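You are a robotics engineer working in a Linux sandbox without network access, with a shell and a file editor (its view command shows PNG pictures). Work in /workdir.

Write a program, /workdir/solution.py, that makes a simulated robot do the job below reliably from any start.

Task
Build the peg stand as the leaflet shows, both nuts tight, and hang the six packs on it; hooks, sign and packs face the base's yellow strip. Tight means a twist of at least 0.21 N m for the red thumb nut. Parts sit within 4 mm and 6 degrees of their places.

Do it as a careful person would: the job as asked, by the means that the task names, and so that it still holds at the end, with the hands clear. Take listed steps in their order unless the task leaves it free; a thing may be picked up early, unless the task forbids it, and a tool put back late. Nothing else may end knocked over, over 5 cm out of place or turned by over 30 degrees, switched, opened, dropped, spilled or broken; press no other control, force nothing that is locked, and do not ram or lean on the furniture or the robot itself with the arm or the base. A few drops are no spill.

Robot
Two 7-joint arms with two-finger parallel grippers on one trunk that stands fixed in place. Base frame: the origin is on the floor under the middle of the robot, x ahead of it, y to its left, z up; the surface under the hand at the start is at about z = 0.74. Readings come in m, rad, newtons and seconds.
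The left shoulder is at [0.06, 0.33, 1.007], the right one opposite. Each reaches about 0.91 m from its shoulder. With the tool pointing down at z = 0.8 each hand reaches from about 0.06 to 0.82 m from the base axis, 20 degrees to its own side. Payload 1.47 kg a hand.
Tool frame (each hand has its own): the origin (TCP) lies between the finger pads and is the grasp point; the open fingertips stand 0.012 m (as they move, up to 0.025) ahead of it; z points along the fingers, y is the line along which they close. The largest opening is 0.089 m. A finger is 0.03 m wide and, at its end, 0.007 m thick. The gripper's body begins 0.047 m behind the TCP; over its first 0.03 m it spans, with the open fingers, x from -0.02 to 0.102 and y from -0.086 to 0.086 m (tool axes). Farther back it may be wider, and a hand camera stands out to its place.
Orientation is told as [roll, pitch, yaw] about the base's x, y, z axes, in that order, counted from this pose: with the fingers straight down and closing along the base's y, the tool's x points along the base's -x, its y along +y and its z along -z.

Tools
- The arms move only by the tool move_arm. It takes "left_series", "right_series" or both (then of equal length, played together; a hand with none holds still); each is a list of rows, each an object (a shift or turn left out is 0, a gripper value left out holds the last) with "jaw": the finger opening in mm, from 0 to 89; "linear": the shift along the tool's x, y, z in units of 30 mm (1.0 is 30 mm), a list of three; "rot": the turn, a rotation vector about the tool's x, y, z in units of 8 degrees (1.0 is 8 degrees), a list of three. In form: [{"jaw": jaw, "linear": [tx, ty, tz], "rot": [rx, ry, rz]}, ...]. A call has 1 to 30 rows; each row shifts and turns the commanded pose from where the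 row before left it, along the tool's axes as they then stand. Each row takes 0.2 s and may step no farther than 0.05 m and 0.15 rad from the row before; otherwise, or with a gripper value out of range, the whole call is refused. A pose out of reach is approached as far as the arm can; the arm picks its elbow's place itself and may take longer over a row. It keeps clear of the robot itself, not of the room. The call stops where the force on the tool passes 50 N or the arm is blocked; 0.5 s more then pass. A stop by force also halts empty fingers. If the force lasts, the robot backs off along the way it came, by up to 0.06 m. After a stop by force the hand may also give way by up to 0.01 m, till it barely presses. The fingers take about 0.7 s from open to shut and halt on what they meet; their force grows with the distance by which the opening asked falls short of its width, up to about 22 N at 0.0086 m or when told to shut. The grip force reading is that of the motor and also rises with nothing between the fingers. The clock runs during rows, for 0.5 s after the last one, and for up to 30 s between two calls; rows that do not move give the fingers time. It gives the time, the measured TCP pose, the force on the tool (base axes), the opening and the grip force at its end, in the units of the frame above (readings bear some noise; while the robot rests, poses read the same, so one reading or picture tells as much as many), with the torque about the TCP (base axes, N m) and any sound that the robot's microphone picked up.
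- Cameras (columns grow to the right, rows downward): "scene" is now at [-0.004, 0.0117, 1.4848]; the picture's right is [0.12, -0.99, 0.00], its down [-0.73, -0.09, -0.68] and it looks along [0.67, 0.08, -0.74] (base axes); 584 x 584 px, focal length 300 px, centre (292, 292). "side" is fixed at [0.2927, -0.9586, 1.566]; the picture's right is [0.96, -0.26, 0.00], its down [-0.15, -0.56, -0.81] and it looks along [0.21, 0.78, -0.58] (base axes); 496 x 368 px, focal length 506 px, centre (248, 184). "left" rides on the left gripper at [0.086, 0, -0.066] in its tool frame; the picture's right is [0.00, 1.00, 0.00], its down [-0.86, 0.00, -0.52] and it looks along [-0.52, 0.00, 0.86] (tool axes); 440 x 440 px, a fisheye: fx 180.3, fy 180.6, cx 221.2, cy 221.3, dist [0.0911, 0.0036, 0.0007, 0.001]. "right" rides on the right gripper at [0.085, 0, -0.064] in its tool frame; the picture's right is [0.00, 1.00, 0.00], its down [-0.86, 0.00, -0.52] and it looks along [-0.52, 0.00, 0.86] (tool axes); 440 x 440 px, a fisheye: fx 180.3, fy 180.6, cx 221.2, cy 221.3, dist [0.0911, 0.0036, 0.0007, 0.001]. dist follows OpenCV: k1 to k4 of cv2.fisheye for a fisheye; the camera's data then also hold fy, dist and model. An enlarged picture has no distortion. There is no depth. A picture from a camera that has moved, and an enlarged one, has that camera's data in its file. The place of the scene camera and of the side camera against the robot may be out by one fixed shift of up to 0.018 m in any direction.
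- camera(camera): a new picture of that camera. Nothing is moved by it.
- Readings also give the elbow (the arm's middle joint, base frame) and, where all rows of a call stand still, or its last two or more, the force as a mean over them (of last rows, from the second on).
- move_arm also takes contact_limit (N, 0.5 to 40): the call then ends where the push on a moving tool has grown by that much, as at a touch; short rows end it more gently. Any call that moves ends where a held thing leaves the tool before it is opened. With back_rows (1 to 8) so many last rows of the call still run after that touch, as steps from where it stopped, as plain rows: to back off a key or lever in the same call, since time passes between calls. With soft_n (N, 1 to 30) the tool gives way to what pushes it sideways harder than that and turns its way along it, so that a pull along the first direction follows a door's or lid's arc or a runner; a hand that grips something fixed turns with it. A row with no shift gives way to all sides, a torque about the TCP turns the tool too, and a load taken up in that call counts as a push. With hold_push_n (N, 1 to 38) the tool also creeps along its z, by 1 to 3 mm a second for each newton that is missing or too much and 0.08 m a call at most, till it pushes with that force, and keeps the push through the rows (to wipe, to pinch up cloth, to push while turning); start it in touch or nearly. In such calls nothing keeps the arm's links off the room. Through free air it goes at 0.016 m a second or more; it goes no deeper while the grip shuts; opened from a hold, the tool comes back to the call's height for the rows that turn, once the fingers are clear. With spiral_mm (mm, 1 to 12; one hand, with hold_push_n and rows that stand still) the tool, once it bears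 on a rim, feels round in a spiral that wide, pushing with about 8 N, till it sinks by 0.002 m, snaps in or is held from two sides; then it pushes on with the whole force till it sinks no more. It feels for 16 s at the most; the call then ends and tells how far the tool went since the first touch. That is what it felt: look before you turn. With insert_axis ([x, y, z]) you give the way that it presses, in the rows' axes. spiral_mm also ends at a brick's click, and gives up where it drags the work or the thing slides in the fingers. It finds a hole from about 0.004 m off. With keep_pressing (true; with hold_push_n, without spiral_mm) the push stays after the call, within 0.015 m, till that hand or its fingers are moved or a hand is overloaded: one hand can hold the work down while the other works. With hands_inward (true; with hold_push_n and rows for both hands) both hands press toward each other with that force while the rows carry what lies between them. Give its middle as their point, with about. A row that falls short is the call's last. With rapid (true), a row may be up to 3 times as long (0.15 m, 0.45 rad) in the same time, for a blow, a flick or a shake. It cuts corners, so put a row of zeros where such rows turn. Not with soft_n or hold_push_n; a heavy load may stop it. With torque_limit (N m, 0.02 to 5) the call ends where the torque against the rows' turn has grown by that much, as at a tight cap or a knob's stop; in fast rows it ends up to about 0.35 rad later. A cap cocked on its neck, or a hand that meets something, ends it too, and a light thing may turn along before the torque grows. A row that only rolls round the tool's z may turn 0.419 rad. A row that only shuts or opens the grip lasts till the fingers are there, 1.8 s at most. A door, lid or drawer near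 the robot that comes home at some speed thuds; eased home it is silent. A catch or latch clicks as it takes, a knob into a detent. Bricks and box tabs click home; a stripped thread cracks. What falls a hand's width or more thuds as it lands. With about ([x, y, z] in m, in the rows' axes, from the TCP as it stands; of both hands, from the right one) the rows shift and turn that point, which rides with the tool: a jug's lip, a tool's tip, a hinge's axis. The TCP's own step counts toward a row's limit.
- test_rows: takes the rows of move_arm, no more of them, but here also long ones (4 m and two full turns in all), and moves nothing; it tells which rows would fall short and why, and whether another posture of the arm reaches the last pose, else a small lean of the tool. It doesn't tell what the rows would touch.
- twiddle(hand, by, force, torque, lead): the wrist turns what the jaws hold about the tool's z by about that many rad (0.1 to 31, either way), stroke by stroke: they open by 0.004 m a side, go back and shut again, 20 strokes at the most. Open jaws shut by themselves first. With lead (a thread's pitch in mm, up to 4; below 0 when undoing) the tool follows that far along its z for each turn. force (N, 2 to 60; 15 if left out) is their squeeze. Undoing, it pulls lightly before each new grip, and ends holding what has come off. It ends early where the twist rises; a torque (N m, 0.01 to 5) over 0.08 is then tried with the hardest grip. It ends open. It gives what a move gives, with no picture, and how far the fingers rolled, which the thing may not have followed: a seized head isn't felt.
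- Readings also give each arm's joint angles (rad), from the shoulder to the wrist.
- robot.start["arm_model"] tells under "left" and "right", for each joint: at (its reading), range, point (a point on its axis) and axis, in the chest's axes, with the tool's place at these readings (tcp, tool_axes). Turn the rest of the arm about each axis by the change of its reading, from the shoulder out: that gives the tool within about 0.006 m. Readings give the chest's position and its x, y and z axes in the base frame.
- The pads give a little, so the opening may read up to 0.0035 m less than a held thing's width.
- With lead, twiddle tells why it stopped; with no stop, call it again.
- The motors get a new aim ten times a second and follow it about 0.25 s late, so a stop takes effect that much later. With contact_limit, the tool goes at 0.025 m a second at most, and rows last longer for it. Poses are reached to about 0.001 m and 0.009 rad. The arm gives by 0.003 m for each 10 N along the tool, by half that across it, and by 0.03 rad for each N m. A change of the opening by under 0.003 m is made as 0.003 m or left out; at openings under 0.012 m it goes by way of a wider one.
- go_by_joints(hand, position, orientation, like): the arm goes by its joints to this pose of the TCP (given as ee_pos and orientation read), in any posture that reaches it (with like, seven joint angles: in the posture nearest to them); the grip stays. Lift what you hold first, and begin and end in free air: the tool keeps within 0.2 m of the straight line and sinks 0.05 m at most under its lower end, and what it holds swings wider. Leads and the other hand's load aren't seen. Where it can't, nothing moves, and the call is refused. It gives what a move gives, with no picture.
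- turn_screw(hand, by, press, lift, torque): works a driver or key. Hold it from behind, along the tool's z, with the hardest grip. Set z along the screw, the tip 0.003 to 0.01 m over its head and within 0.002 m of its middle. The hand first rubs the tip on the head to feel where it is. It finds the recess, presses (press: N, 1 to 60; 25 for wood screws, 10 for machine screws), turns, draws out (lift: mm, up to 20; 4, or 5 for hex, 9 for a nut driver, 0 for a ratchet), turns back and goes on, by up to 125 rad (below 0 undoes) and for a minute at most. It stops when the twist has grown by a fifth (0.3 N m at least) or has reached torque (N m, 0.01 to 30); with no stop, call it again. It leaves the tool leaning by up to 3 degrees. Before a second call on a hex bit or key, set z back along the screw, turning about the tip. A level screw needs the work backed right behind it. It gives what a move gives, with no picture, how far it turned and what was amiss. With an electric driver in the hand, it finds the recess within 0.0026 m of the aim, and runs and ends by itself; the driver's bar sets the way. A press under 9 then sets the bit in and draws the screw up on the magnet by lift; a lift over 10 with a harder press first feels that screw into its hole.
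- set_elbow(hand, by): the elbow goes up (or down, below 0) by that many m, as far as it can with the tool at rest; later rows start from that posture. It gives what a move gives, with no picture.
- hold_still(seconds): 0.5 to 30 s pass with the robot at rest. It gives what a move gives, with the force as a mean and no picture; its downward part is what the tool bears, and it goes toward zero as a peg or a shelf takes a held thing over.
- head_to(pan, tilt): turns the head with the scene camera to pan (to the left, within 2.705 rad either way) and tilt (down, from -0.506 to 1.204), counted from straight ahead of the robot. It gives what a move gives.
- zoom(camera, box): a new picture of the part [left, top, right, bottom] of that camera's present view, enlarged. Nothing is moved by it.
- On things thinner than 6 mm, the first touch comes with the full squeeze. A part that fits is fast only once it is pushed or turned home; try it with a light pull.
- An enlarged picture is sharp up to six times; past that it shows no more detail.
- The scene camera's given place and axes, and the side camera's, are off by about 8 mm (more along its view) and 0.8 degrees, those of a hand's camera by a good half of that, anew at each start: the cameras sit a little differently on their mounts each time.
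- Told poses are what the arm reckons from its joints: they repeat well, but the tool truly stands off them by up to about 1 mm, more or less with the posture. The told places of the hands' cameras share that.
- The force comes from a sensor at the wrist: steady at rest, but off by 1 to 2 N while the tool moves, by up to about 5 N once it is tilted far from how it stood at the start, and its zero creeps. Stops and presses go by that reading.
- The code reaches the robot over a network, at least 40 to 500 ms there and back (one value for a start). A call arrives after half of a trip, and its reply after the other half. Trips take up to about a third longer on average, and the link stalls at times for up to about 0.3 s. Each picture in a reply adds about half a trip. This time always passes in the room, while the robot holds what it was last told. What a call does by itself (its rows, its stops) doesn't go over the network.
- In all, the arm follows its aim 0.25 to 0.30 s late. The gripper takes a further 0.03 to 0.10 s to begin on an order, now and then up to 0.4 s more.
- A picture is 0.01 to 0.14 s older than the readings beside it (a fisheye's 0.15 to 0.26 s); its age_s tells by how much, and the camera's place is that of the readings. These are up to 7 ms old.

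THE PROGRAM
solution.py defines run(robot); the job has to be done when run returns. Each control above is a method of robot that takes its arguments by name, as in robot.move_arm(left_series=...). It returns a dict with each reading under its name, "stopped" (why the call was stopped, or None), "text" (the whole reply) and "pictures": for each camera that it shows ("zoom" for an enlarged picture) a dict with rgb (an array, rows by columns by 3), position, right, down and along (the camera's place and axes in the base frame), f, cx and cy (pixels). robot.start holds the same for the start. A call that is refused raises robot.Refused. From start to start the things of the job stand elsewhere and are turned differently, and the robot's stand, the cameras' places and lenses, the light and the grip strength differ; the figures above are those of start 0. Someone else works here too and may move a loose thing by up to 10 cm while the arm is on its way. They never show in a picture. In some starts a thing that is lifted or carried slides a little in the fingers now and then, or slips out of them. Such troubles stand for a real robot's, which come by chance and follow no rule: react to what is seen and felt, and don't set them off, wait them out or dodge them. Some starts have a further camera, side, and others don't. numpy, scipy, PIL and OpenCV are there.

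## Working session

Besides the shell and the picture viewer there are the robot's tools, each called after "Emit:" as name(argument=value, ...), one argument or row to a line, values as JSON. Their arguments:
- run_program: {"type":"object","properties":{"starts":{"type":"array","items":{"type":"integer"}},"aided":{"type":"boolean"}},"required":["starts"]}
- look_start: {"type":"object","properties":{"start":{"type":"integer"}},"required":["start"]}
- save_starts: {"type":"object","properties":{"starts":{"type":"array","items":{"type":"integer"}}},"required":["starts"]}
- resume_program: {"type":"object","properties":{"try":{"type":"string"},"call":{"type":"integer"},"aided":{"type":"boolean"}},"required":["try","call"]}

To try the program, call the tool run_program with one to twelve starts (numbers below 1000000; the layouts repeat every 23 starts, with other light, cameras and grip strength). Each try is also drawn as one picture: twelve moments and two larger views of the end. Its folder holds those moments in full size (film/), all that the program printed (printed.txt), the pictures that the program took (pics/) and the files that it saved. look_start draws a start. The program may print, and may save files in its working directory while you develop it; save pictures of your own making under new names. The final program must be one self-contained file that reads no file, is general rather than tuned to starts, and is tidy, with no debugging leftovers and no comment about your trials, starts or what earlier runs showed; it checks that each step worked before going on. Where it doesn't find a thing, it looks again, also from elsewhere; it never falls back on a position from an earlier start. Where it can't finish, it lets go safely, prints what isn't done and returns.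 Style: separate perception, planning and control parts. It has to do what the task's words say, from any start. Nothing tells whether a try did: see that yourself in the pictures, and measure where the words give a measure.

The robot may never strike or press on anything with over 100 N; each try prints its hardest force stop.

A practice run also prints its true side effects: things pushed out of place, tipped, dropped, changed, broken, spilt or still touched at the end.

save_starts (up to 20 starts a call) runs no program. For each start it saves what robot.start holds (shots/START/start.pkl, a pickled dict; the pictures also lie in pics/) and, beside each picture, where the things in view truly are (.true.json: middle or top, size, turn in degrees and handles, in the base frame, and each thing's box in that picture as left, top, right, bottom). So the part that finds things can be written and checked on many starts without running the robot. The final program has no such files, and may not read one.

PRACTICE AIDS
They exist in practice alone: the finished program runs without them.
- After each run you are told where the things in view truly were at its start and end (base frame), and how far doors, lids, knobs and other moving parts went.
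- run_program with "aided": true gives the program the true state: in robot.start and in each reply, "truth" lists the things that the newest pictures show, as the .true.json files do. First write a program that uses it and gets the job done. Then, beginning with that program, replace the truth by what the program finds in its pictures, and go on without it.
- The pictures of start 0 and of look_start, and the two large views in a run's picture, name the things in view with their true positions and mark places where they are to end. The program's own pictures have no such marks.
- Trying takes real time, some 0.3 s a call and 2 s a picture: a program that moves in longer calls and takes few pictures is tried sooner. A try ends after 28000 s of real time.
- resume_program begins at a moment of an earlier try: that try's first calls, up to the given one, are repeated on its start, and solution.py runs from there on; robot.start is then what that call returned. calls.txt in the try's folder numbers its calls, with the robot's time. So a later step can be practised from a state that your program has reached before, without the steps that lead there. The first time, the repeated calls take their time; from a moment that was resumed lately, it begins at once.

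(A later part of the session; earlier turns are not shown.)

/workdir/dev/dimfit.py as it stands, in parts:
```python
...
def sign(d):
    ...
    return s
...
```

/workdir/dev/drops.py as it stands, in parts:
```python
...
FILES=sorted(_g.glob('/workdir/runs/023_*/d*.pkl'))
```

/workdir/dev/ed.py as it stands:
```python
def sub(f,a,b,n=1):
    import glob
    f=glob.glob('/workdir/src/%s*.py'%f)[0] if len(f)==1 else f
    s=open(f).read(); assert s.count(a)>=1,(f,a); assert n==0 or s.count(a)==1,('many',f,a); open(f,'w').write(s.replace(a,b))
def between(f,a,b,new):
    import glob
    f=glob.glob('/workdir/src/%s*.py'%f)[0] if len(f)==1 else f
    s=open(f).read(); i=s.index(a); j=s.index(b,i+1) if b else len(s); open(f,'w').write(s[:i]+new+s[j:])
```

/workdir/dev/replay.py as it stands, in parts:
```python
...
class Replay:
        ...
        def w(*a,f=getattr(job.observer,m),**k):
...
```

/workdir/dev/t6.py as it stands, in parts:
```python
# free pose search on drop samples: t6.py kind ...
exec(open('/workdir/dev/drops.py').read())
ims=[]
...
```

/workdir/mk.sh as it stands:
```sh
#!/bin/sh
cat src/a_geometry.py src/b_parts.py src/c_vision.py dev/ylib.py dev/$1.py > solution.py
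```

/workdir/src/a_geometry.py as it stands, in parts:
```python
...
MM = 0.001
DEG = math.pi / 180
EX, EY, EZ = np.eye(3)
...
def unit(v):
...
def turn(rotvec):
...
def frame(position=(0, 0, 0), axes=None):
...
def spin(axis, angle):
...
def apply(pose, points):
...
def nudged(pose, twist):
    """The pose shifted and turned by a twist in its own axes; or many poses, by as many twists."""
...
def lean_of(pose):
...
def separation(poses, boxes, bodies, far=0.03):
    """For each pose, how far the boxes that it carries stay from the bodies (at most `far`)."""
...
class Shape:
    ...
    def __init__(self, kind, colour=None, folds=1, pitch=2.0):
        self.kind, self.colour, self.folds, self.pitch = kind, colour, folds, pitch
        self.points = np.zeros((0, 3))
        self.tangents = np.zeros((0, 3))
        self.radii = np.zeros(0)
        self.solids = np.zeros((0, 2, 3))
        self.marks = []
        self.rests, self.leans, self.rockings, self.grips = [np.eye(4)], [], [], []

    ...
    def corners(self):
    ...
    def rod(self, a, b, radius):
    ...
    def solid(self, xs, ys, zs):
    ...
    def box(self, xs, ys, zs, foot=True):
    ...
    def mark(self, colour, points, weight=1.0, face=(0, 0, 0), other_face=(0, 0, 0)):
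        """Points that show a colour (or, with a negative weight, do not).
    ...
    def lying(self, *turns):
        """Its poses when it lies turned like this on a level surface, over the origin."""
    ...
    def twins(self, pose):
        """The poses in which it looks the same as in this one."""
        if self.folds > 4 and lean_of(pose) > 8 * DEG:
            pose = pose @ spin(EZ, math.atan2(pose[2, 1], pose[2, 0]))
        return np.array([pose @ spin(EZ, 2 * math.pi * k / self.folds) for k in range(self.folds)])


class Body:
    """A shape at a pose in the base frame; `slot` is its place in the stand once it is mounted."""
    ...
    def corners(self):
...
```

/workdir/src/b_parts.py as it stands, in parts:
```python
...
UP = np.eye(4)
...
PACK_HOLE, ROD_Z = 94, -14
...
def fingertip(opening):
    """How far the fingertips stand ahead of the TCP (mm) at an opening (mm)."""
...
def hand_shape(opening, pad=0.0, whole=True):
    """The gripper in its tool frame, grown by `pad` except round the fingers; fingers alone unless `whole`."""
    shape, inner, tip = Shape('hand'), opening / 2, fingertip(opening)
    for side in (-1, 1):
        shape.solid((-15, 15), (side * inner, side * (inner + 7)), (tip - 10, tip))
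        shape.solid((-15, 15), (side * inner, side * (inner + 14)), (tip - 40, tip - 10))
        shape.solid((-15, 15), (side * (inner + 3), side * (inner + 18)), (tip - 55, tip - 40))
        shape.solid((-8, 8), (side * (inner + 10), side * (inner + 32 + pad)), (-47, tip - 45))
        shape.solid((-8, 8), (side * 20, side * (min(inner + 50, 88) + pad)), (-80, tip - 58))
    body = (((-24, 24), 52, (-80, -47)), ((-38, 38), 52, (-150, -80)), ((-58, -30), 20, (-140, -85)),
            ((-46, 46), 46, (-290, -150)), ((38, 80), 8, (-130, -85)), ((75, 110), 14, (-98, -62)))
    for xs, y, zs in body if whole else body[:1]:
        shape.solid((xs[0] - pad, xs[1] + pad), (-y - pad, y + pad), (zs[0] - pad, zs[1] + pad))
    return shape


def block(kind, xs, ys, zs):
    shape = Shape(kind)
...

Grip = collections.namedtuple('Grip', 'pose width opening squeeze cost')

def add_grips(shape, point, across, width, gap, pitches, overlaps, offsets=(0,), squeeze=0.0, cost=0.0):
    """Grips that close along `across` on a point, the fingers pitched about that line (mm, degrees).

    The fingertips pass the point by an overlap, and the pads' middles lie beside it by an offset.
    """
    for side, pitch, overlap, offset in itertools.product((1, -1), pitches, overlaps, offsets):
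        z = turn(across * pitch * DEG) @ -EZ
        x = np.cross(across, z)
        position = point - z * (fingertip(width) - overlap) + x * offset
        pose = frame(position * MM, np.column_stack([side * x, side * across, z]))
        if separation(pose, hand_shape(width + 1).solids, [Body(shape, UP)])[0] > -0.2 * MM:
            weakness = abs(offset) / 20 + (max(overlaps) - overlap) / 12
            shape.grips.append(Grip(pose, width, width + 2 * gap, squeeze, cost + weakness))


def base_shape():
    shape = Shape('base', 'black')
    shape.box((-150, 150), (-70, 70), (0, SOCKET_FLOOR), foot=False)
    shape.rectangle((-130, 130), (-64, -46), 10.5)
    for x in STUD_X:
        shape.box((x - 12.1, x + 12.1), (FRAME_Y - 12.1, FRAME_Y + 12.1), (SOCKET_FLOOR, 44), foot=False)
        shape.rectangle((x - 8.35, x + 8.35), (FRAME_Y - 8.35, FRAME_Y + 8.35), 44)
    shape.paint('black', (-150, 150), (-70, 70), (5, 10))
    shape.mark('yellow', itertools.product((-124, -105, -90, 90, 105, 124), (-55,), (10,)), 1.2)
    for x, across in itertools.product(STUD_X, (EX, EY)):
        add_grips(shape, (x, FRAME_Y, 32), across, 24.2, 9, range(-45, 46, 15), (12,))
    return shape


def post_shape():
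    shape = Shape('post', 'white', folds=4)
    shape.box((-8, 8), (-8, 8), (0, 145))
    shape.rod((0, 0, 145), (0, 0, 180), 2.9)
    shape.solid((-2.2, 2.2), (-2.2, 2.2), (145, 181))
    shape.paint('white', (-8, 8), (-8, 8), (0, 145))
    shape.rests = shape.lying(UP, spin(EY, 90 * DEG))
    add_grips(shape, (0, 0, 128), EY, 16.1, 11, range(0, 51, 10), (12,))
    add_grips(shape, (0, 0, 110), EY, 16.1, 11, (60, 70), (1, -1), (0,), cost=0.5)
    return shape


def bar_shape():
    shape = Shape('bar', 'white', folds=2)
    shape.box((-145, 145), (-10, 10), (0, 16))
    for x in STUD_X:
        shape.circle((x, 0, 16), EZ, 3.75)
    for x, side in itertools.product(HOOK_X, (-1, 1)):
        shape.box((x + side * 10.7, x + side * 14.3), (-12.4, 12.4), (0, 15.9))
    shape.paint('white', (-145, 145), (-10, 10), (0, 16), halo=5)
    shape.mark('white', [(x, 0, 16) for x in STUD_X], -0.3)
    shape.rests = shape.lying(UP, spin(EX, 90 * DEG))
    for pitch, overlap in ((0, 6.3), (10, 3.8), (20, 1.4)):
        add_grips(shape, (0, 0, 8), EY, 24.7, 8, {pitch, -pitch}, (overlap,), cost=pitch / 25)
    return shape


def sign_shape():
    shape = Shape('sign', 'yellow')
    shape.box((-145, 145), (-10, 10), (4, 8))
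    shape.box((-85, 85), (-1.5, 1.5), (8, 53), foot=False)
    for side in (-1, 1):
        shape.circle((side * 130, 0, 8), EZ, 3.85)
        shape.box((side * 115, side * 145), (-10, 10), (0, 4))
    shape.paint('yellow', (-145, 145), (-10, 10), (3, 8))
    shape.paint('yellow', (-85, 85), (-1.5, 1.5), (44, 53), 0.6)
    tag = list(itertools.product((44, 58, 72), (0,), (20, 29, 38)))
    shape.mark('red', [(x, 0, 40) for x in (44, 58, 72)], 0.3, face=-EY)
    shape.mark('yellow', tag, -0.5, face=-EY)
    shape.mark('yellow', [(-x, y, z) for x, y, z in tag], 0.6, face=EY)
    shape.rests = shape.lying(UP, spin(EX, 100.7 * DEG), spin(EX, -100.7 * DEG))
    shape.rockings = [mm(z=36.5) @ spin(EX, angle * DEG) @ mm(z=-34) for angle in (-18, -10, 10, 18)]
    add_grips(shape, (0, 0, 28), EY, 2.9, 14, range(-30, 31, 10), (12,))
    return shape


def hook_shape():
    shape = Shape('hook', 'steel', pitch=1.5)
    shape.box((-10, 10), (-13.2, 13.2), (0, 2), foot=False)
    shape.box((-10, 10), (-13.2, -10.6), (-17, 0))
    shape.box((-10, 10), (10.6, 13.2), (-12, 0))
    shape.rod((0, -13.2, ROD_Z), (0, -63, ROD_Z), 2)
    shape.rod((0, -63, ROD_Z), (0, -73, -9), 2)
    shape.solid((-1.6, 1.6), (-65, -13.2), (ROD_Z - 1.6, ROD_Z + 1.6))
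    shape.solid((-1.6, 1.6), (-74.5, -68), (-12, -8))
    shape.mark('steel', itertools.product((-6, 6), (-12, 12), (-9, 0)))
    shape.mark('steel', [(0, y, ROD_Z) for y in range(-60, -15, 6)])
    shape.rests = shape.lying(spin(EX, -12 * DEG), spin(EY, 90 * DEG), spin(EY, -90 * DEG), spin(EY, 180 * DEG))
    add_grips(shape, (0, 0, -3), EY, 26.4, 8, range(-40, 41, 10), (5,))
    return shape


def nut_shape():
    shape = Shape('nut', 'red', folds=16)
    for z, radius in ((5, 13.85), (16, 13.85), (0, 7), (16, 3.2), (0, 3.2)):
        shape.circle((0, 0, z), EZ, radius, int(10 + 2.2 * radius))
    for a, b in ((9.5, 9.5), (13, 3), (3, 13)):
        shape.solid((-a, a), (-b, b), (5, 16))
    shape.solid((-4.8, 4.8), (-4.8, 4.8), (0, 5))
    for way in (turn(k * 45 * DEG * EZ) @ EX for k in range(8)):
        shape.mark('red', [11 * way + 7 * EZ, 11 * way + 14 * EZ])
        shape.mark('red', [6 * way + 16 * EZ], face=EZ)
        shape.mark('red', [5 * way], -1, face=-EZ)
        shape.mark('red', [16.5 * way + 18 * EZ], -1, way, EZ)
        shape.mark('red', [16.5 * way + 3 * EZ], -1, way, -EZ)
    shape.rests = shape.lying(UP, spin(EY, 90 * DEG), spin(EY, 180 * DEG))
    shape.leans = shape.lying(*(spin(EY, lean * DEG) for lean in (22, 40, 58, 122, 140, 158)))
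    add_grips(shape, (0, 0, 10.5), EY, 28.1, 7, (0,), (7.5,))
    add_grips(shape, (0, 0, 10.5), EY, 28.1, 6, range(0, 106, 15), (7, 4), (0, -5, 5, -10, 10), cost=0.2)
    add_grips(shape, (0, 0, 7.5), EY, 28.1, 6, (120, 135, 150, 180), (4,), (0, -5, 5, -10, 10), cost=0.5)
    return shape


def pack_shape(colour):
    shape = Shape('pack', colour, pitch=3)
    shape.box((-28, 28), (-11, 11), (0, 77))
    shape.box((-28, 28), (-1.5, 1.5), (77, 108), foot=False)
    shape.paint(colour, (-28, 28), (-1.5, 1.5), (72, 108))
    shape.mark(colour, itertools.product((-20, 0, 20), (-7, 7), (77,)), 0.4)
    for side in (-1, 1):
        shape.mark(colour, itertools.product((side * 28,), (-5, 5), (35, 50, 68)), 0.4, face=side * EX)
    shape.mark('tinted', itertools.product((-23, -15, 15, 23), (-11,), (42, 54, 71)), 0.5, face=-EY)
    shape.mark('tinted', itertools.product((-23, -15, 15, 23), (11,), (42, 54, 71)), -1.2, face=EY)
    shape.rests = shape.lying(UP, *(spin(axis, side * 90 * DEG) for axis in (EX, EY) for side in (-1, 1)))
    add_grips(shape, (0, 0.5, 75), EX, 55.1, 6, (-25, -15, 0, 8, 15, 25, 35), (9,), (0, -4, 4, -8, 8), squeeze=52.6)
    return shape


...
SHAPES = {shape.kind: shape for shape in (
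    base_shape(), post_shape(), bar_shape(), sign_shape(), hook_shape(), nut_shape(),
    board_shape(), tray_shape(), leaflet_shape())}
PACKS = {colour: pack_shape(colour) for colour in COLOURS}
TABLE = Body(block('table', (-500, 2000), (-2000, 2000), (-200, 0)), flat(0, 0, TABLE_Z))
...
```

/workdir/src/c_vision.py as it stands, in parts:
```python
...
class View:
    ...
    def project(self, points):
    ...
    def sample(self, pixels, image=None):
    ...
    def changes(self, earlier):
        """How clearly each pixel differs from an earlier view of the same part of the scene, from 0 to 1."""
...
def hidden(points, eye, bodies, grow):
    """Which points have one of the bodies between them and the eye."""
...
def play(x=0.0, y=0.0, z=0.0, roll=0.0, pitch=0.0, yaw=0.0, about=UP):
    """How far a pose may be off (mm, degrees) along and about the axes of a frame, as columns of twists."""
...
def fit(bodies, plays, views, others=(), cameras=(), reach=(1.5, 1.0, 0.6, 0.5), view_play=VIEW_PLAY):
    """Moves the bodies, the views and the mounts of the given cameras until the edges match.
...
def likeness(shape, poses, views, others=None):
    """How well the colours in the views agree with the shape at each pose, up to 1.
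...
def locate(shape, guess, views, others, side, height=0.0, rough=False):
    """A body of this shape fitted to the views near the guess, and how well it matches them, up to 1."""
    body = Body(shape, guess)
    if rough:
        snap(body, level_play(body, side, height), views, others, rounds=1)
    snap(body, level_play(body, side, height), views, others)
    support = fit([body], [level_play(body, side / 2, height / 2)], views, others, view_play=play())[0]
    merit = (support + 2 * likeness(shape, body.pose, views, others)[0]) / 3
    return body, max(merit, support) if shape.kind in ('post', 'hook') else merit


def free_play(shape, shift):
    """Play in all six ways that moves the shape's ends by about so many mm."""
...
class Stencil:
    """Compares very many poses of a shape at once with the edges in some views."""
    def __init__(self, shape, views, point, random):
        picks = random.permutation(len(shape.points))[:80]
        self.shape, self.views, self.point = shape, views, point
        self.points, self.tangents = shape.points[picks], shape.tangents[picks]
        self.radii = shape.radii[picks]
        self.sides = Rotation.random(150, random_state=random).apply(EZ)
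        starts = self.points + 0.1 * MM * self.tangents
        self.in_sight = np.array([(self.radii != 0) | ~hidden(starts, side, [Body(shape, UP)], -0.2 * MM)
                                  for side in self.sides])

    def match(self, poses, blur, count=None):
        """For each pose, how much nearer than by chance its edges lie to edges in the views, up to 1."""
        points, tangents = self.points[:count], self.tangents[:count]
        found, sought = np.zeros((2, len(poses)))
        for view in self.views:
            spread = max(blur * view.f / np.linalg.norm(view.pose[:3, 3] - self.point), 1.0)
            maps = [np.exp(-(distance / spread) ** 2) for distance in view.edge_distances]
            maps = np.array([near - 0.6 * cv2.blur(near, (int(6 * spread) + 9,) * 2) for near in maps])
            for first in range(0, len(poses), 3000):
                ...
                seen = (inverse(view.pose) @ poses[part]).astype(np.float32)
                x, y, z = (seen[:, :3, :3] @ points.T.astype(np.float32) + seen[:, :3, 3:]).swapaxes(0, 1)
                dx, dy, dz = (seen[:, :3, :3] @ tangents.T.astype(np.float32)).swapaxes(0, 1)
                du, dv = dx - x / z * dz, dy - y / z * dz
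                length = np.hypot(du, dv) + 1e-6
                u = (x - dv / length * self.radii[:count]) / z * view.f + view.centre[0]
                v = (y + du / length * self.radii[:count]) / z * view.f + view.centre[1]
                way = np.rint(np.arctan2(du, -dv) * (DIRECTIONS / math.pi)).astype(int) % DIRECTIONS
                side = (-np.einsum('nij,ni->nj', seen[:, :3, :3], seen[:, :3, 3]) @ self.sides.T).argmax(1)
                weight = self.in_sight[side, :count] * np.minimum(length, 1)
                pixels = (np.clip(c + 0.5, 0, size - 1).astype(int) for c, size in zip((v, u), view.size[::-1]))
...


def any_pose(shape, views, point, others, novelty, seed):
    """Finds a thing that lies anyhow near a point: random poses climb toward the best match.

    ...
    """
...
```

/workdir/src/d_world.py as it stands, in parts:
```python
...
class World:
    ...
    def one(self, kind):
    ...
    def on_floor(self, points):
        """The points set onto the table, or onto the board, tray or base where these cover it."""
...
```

View /tmp/a.png

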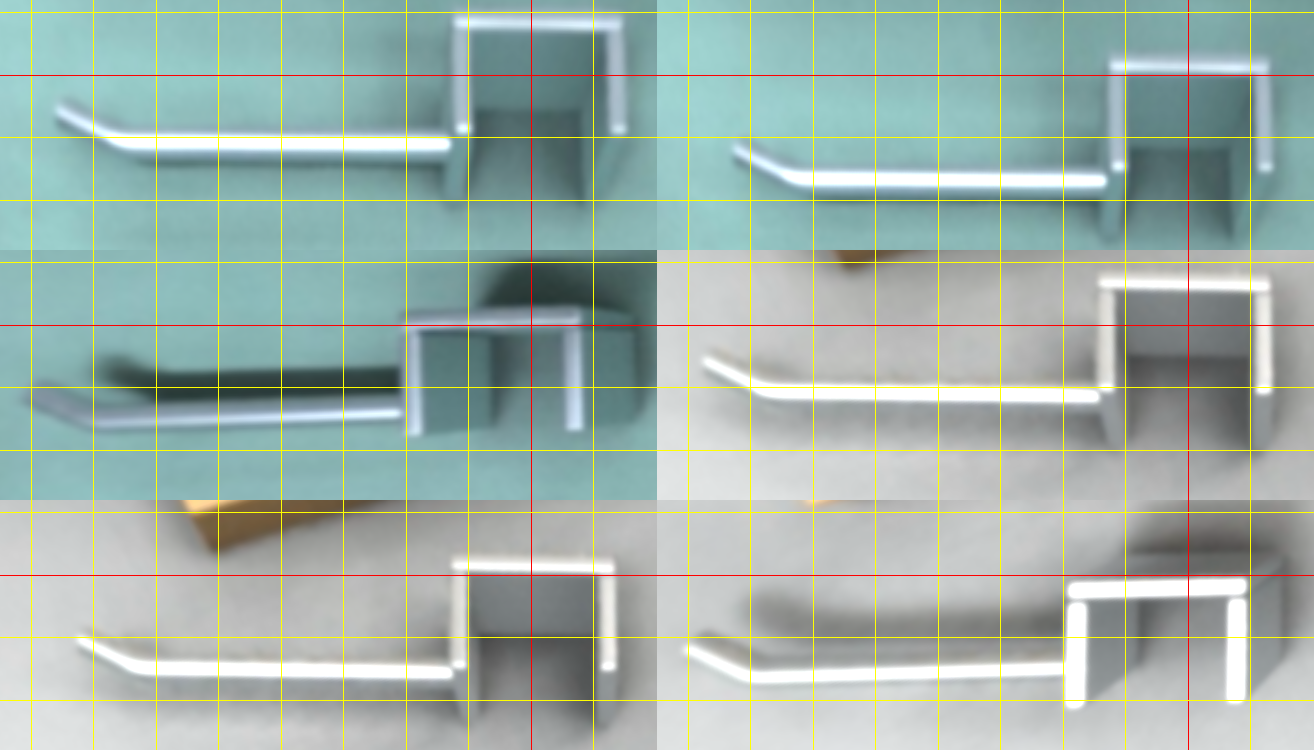

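```bash
cd /workdir && cp -r src /tmp/src_before_ctx6 && python3 - <<'E'
exec(open('dev/ed.py').read())
# ---------------- parts
between('b',"Grip = collections","def base_shape",'''Grip = collections.namedtuple('Grip', 'pose width opening squeeze cost firm')


def add_grips(shape, point, across, width, gap, pitches, overlaps, offsets=(0,), toward=-EZ, give=None, cost=0.0,
              firm=True):
    """Grips that close along `across` on a point, the fingers pitched about that line (mm, degrees).

    The fingertips pass the point by an overlap, and the pads' middles lie beside it by an offset. A soft
    thing is squeezed only by `give`. Only a firm grip is good enough to mount the part with.
    """
    for side, pitch, overlap, offset in itertools.product((1, -1), pitches, overlaps, offsets):
        z = turn(across * pitch * DEG) @ toward
        x = np.cross(across, z)
        position = point - z * (fingertip(width) - overlap) + x * offset
        pose = frame(position * MM, np.column_stack([side * x, side * across, z]))
        if separation(pose, hand_shape(width + 1 + 2 * bool(give)).solids, [Body(shape, UP)])[0] > -0.2 * MM:
            weakness = abs(offset) / 20 + (max(overlaps) - overlap) / 12
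            shape.grips.append(Grip(pose, width, width + 2 * gap, width - give if give else 0.0, cost + weakness, firm))


def both_ways(*angles):
    return sorted({side * angle for angle in angles for side in (-1, 1)})


''')
sub('b',"hand_shape(width + 1 + 2 * bool(give))","hand_shape(width + 1)")
sub('b',"    add_grips(shape, (0, 0, 110), EY, 16.1, 11, (60, 70), (1, -1), (0,), cost=0.5)\n",
"""    for z in (128, 100, 70, 35):
        add_grips(shape, (0, 0, z), EY, 16.1, 4, (45, 58, 74, 90, 110), (5, 1, -2), cost=0.8 + abs(z - 100) / 100,
                  firm=z > 60)
""")
sub('b',"""        add_grips(shape, (0, 0, 8), EY, 24.7, 8, {pitch, -pitch}, (overlap,), cost=pitch / 25)
""","""        add_grips(shape, (0, 0, 8), EY, 24.7, 8, both_ways(pitch), (overlap,), cost=pitch / 25)
    for x, width in ((0, 24.7), (-40, 20.1), (40, 20.1), (-80, 24.7), (80, 24.7), (-112, 20.1), (112, 20.1)):
        add_grips(shape, (x, 0, 8), EY, width, 3.5, both_ways(0, 25), (6, 0), cost=1 + abs(x) / 80, firm=abs(x) < 50)
        add_grips(shape, (x, 0, 8), EZ, 16.1, 4, (0, 180), (6, 0), toward=EY, cost=1 + abs(x) / 80, firm=False)
""")
sub('b',"""    add_grips(shape, (0, 0, 28), EY, 2.9, 14, range(-30, 31, 10), (12,))
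""","""    add_grips(shape, (0, 0, 28), EY, 2.9, 14, range(-30, 31, 10), (12,))
    for x in (-55, 0, 55):
        add_grips(shape, (x, 0, 36), EY, 2.9, 6, both_ways(0, 35), (8,), cost=1 + abs(x) / 80)
        add_grips(shape, (x, 0, 28.5), EZ, 49.1, 4, (0, 180), (1, -2), toward=EY, cost=2, firm=False)
    for x in (-101, 101):
        add_grips(shape, (x, 0, 6), EZ, 3.9, 7, (0, 180), (6, 2), toward=EY, cost=1, firm=False)
""")
between('b',"    shape.box((-10, 10), (-13.2, 13.2), (0, 2)","    shape.rod((0, -63",'''    shape.box((-10, 10), (-13, 13), (0, 2), foot=False)
    for side in (-1, 1):
        shape.box((-10, 10), (side * 10.8, side * 13), (-17, 0))
    shape.rod((0, -13, ROD_Z), (0, -63, ROD_Z), 2)
''')
sub('b',"shape.solid((-1.6, 1.6), (-65, -13.2)","shape.solid((-1.6, 1.6), (-65, -13)")
between('b',"    shape.rests = shape.lying(spin(EX, -12","    return shape\n\n\ndef nut_shape",'''    shape.rests = shape.lying(*(spin(EY, k * 90 * DEG) for k in range(4)))
    add_grips(shape, (0, 0, -3), EY, 26.4, 8, range(-40, 41, 10), (5,))
    add_grips(shape, (0, 0, -4), EY, 26.4, 3.5, both_ways(0, 30, 55, 72, 90, 115, 140), (6, 1, -3), (0, -9, 9), cost=0.8)
    add_grips(shape, (0, 0, -7), EX, 20.1, 3.5, range(-135, 181, 45), (5, -1), cost=1.2, firm=False)
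    for y, (across, toward) in itertools.product((-32, -50), ((EX, EZ), (EZ, EX))):
        add_grips(shape, (0, y, ROD_Z), across, 3.9, 5, (-150, -30, 0, 30, 150, 180), (5,), toward=toward, cost=2.5,
                  firm=False)
''')
sub('b',"    shape.leans = shape.lying(*(spin(EY, lean * DEG) for lean in (22, 40, 58, 122, 140, 158)))\n","")
sub('a',"self.rests, self.leans, self.rockings, self.grips = [np.eye(4)], [], [], []","self.rests, self.rockings, self.grips = [np.eye(4)], [], []")
sub('b',"""(0, -5, 5, -10, 10), cost=0.2)""","""(0, -5, 5, -10, 10), cost=0.2, firm=False)""")
sub('b',"""(4,), (0, -5, 5, -10, 10), cost=0.5)""","""(4,), (0, -5, 5, -10, 10), cost=0.5, firm=False)""")
sub('b',"""(0, -4, 4, -8, 8), squeeze=52.6)
""","""(0, -4, 4, -8, 8), give=2.5)
    for z in (60, 35):
        add_grips(shape, (0, 0, z), EX, 55.1, 4, both_ways(42, 56, 72, 90, 115), (5, 0, -4), give=2.5, cost=1, firm=False)
    for x, z in ((-16, 60), (16, 60), (-16, 30), (16, 30)):
        add_grips(shape, (x, 0, z), EY, 21.3, 5, [np.sign(x) * pitch for pitch in (15, 42, 56, 72, 90, 115)], (4,),
                  give=2.5, cost=1.2, firm=False)
""")
sub('a','''        """The poses in which it looks the same as in this one."""
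''','''        """The poses in which it looks the same as in this one."""
        if self.kind == 'bar' and pose[2, 2] < 0:
            pose = pose @ frame(self.middle) @ spin(EX, math.pi) @ frame(-self.middle)
''')
# ---------------- vision
sub('c','''    merit = (support + 2 * likeness(shape, body.pose, views, others)[0]) / 3
    return body, max(merit, support) if shape.kind in ('post', 'hook') else merit
''','''    merit = support if shape.colour == 'steel' else (support + 2 * likeness(shape, body.pose, views, others)[0]) / 3
    return body, max(merit, support) if shape.kind == 'post' else merit
''')
s=open('src/c_vision.py').read(); s=s[:s.index('def any_pose')]+'''def scatter(shape, point, sight, random, count=250000):
    """Random poses of a thing that is seen along a line over a point of the floor; flat ones more often."""
    axes = Rotation.random(count, random_state=random).as_matrix()
    half_height = np.abs(axes[:, 2]) @ np.ptp(shape.corners(), axis=0) / 2
    heights = 0.8 * half_height + random.uniform(-0.015, 0.025, count)
    aside = random.normal(size=(count, 3)) * (1, 1, 0) * (4 * MM + shape.radius / 5)
    poses = np.tile(np.eye(4), (count, 1, 1))
    poses[:, :3, :3] = axes
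    poses[:, :3, 3] = point + heights[:, None] * sight / sight[2] + aside - axes @ shape.middle
    return poses[random.random(count) < 0.1 + half_height.min() / half_height]


def any_pose(shape, views, point, others, novelty, random):
    """Finds a thing that lies anyhow near a point: random poses climb toward the best match.

    `novelty` rates points by how much the scene has changed there. Gives the body and its merit.
    """
    stencil = Stencil(shape, views, point, random)
    inner = random.permutation([mark.point for mark in shape.marks if mark.weight > 0])[:16]

    def merits(poses, blur):
        fresh = novelty(inner @ poses[:, :3, :3].swapaxes(1, 2) + poses[:, None, :3, 3]).mean(1)
        return 2 * stencil.match(poses, blur) + 0.5 * likeness(shape, poses, views) + 0.3 * fresh

    def sunk(poses, allowed):
        return np.maximum(-separation(poses, shape.solids, others + [TABLE], MM) - allowed, 0)

    poses = scatter(shape, point, unit(views[0].pose[:3, 3] - point), random)
    poses = poses[np.argsort(-merits(poses, 2 * MM + shape.radius / 14))]
    shifts = np.geomspace(2 + shape.radius / MM / 16, 0.8, 5)
    for keep, brood, shift in zip((2500, 1000, 300, 100, 40), (20, 30, 60, 100, 150), shifts):
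        twists = random.normal(size=(keep, brood, 6)) * random.random((keep, brood, 1))
        twists[:, 0] = 0
        young = nudged(poses[:keep, None], twists @ free_play(shape, 1.3 * shift).T)
        merit = merits(young.reshape(-1, 4, 4), shift * MM).reshape(keep, brood)
        poses = young[np.arange(keep), merit.argmax(1)]
        poses = poses[np.argsort(30 * sunk(poses, (2 + shift) * MM) - merit.max(1))]
    found = []
    for pose in poses:
        if len(found) < 8 and all(np.abs(apply(pose - body.pose, inner)).max() > 3 * MM for body, _ in found):
            body = Body(shape, pose)
            support = fit([body], [free_play(shape, 1.5)], views, others, view_play=play())[0]
            colour = support if shape.colour == 'steel' else likeness(shape, body.pose, views, others)[0]
            found.append((body, (2 * support + colour) / 3 - 20 * sunk(body.pose, 2 * MM)[0]))
    return max(found, key=lambda pair: pair[1])
'''
open('src/c_vision.py','w').write(s)
sub('c','''    def match(self, poses, blur, count=None):''','''    def match(self, poses, blur):''')
sub('c','''        points, tangents = self.points[:count], self.tangents[:count]
''','')
sub('c','''@ points.T.astype(np.float32) +''','''@ self.points +''')
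sub('c','''@ tangents.T.astype(np.float32))''','''@ self.tangents)''')
sub('c','self.radii[:count]) / z * view.f + view.centre[0]','self.radii) / z * view.f + view.centre[0]')
sub('c','self.radii[:count]) / z * view.f + view.centre[1]','self.radii) / z * view.f + view.centre[1]')
sub('c','self.in_sight[side, :count]','self.in_sight[side]')
between('c','''        self.shape, self.views, self.point = shape''','''    def match''','''        self.views, self.point = views, point
        self.points, self.tangents, self.radii = (
            column[picks].T.astype(np.float32) for column in (shape.points, shape.tangents, shape.radii))
        self.sides = Rotation.random(150, random_state=random).apply(EZ)
        self.in_sight = np.array([(self.radii != 0) | ~hidden(shape.points[picks], side, [Body(shape, UP)], -0.2 * MM)
                                  for side in self.sides])

''')
E
sed -i 's/ch),0)/ch),np.random.default_rng(0))/' dev/t6.py
cat > /tmp/f.py <<'E'
exec(open('/workdir/dev/drops.py').read())
print({k:len(s.grips) for k,s in {**SHAPES,**PACKS}.items()})
out=collections.defaultdict(list); keep={}
for i,f in enumerate(FILES):
    d=sample(f); w=d['job'].world; ch=d['after'].changes(d['before']); nov=lambda q:d['after'].sample(d['after'].project(q),ch)
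    c=d['point']; eye=d['after'].pose[:3,3]; fl=w.on_floor([c])[0,2]; p=c+(c-eye)*(c[2]-fl)/(eye[2]-c[2])
    b,m=any_pose(d['shape'],d['views'],p,w.bodies,nov,np.random.default_rng(0)); keep[d['name']]=b.pose
    t=min(d['truth'],key=lambda t:np.linalg.norm(b.middle-t['centre'])); e=np.linalg.norm(b.middle-t['centre'])*1000
    out[d['shape'].kind].append('%.2f'%m+('(%s e%.0f l%.0f/%s)'%(d['name'],e,lean_of(b.pose)/DEG,t['tilt']) if e>3 or abs(lean_of(b.pose)/DEG-t['tilt'])>5 else ''))
    if f[-6:-4] in ('00','01','02'):
        for k in ('hook','nut','post'):
            if k!=d['key']: out['false '+k].append('%.2f'%any_pose(SHAPES[k],d['views'],p,w.bodies+[b],nov,np.random.default_rng(0))[1])
for k,v in out.items(): print(k,' '.join(v))
pickle.dump(keep,open('/workdir/dev/drop_poses.pkl','wb'))
E
OMP_NUM_THREADS=1 python3 /tmp/f.py
```

```text
{'base': 54, 'post': 129, 'bar': 142, 'sign': 54, 'hook': 226, 'nut': 202, 'board': 0, 'tray': 0, 'leaflet': 0, 'green': 234, 'pink': 234, 'blue': 234}
hook 0.60(234/d00 e2 l84/90) 0.53 0.72 0.50 0.70 0.46(239/d08 e6 l40/41) 0.63 0.69 0.66 0.77 0.48 0.55(251/d00 e1 l85/90) 0.57(251/d03 e27 l88/179) 0.54(251/d08 e3 l88/90)
false nut 0.26 0.35 0.38 0.18 0.25 0.21 0.24 0.30 0.38 0.26 0.19 0.30 0.25 0.23 0.38
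false post 0.18 0.28 0.14 0.17 0.20 0.34 0.14 0.22 0.25 0.21
post 0.54 0.64 0.84 0.84 0.70 0.74 0.73 0.74 0.54 0.81
false hook 0.34 0.41 0.27 0.27 0.38 0.47 0.29 0.29 0.39 0.27
pack 0.66 0.65 0.61 0.72 0.68 0.71 0.82 0.75 0.63 0.82 0.69 0.76 0.72 0.80 0.65 0.77 0.82 0.76 0.76 0.73
bar 0.69 0.75 0.71 0.69
sign 0.67 0.85 0.77 0.66 0.81
nut 0.78 0.70 0.67 0.87
```

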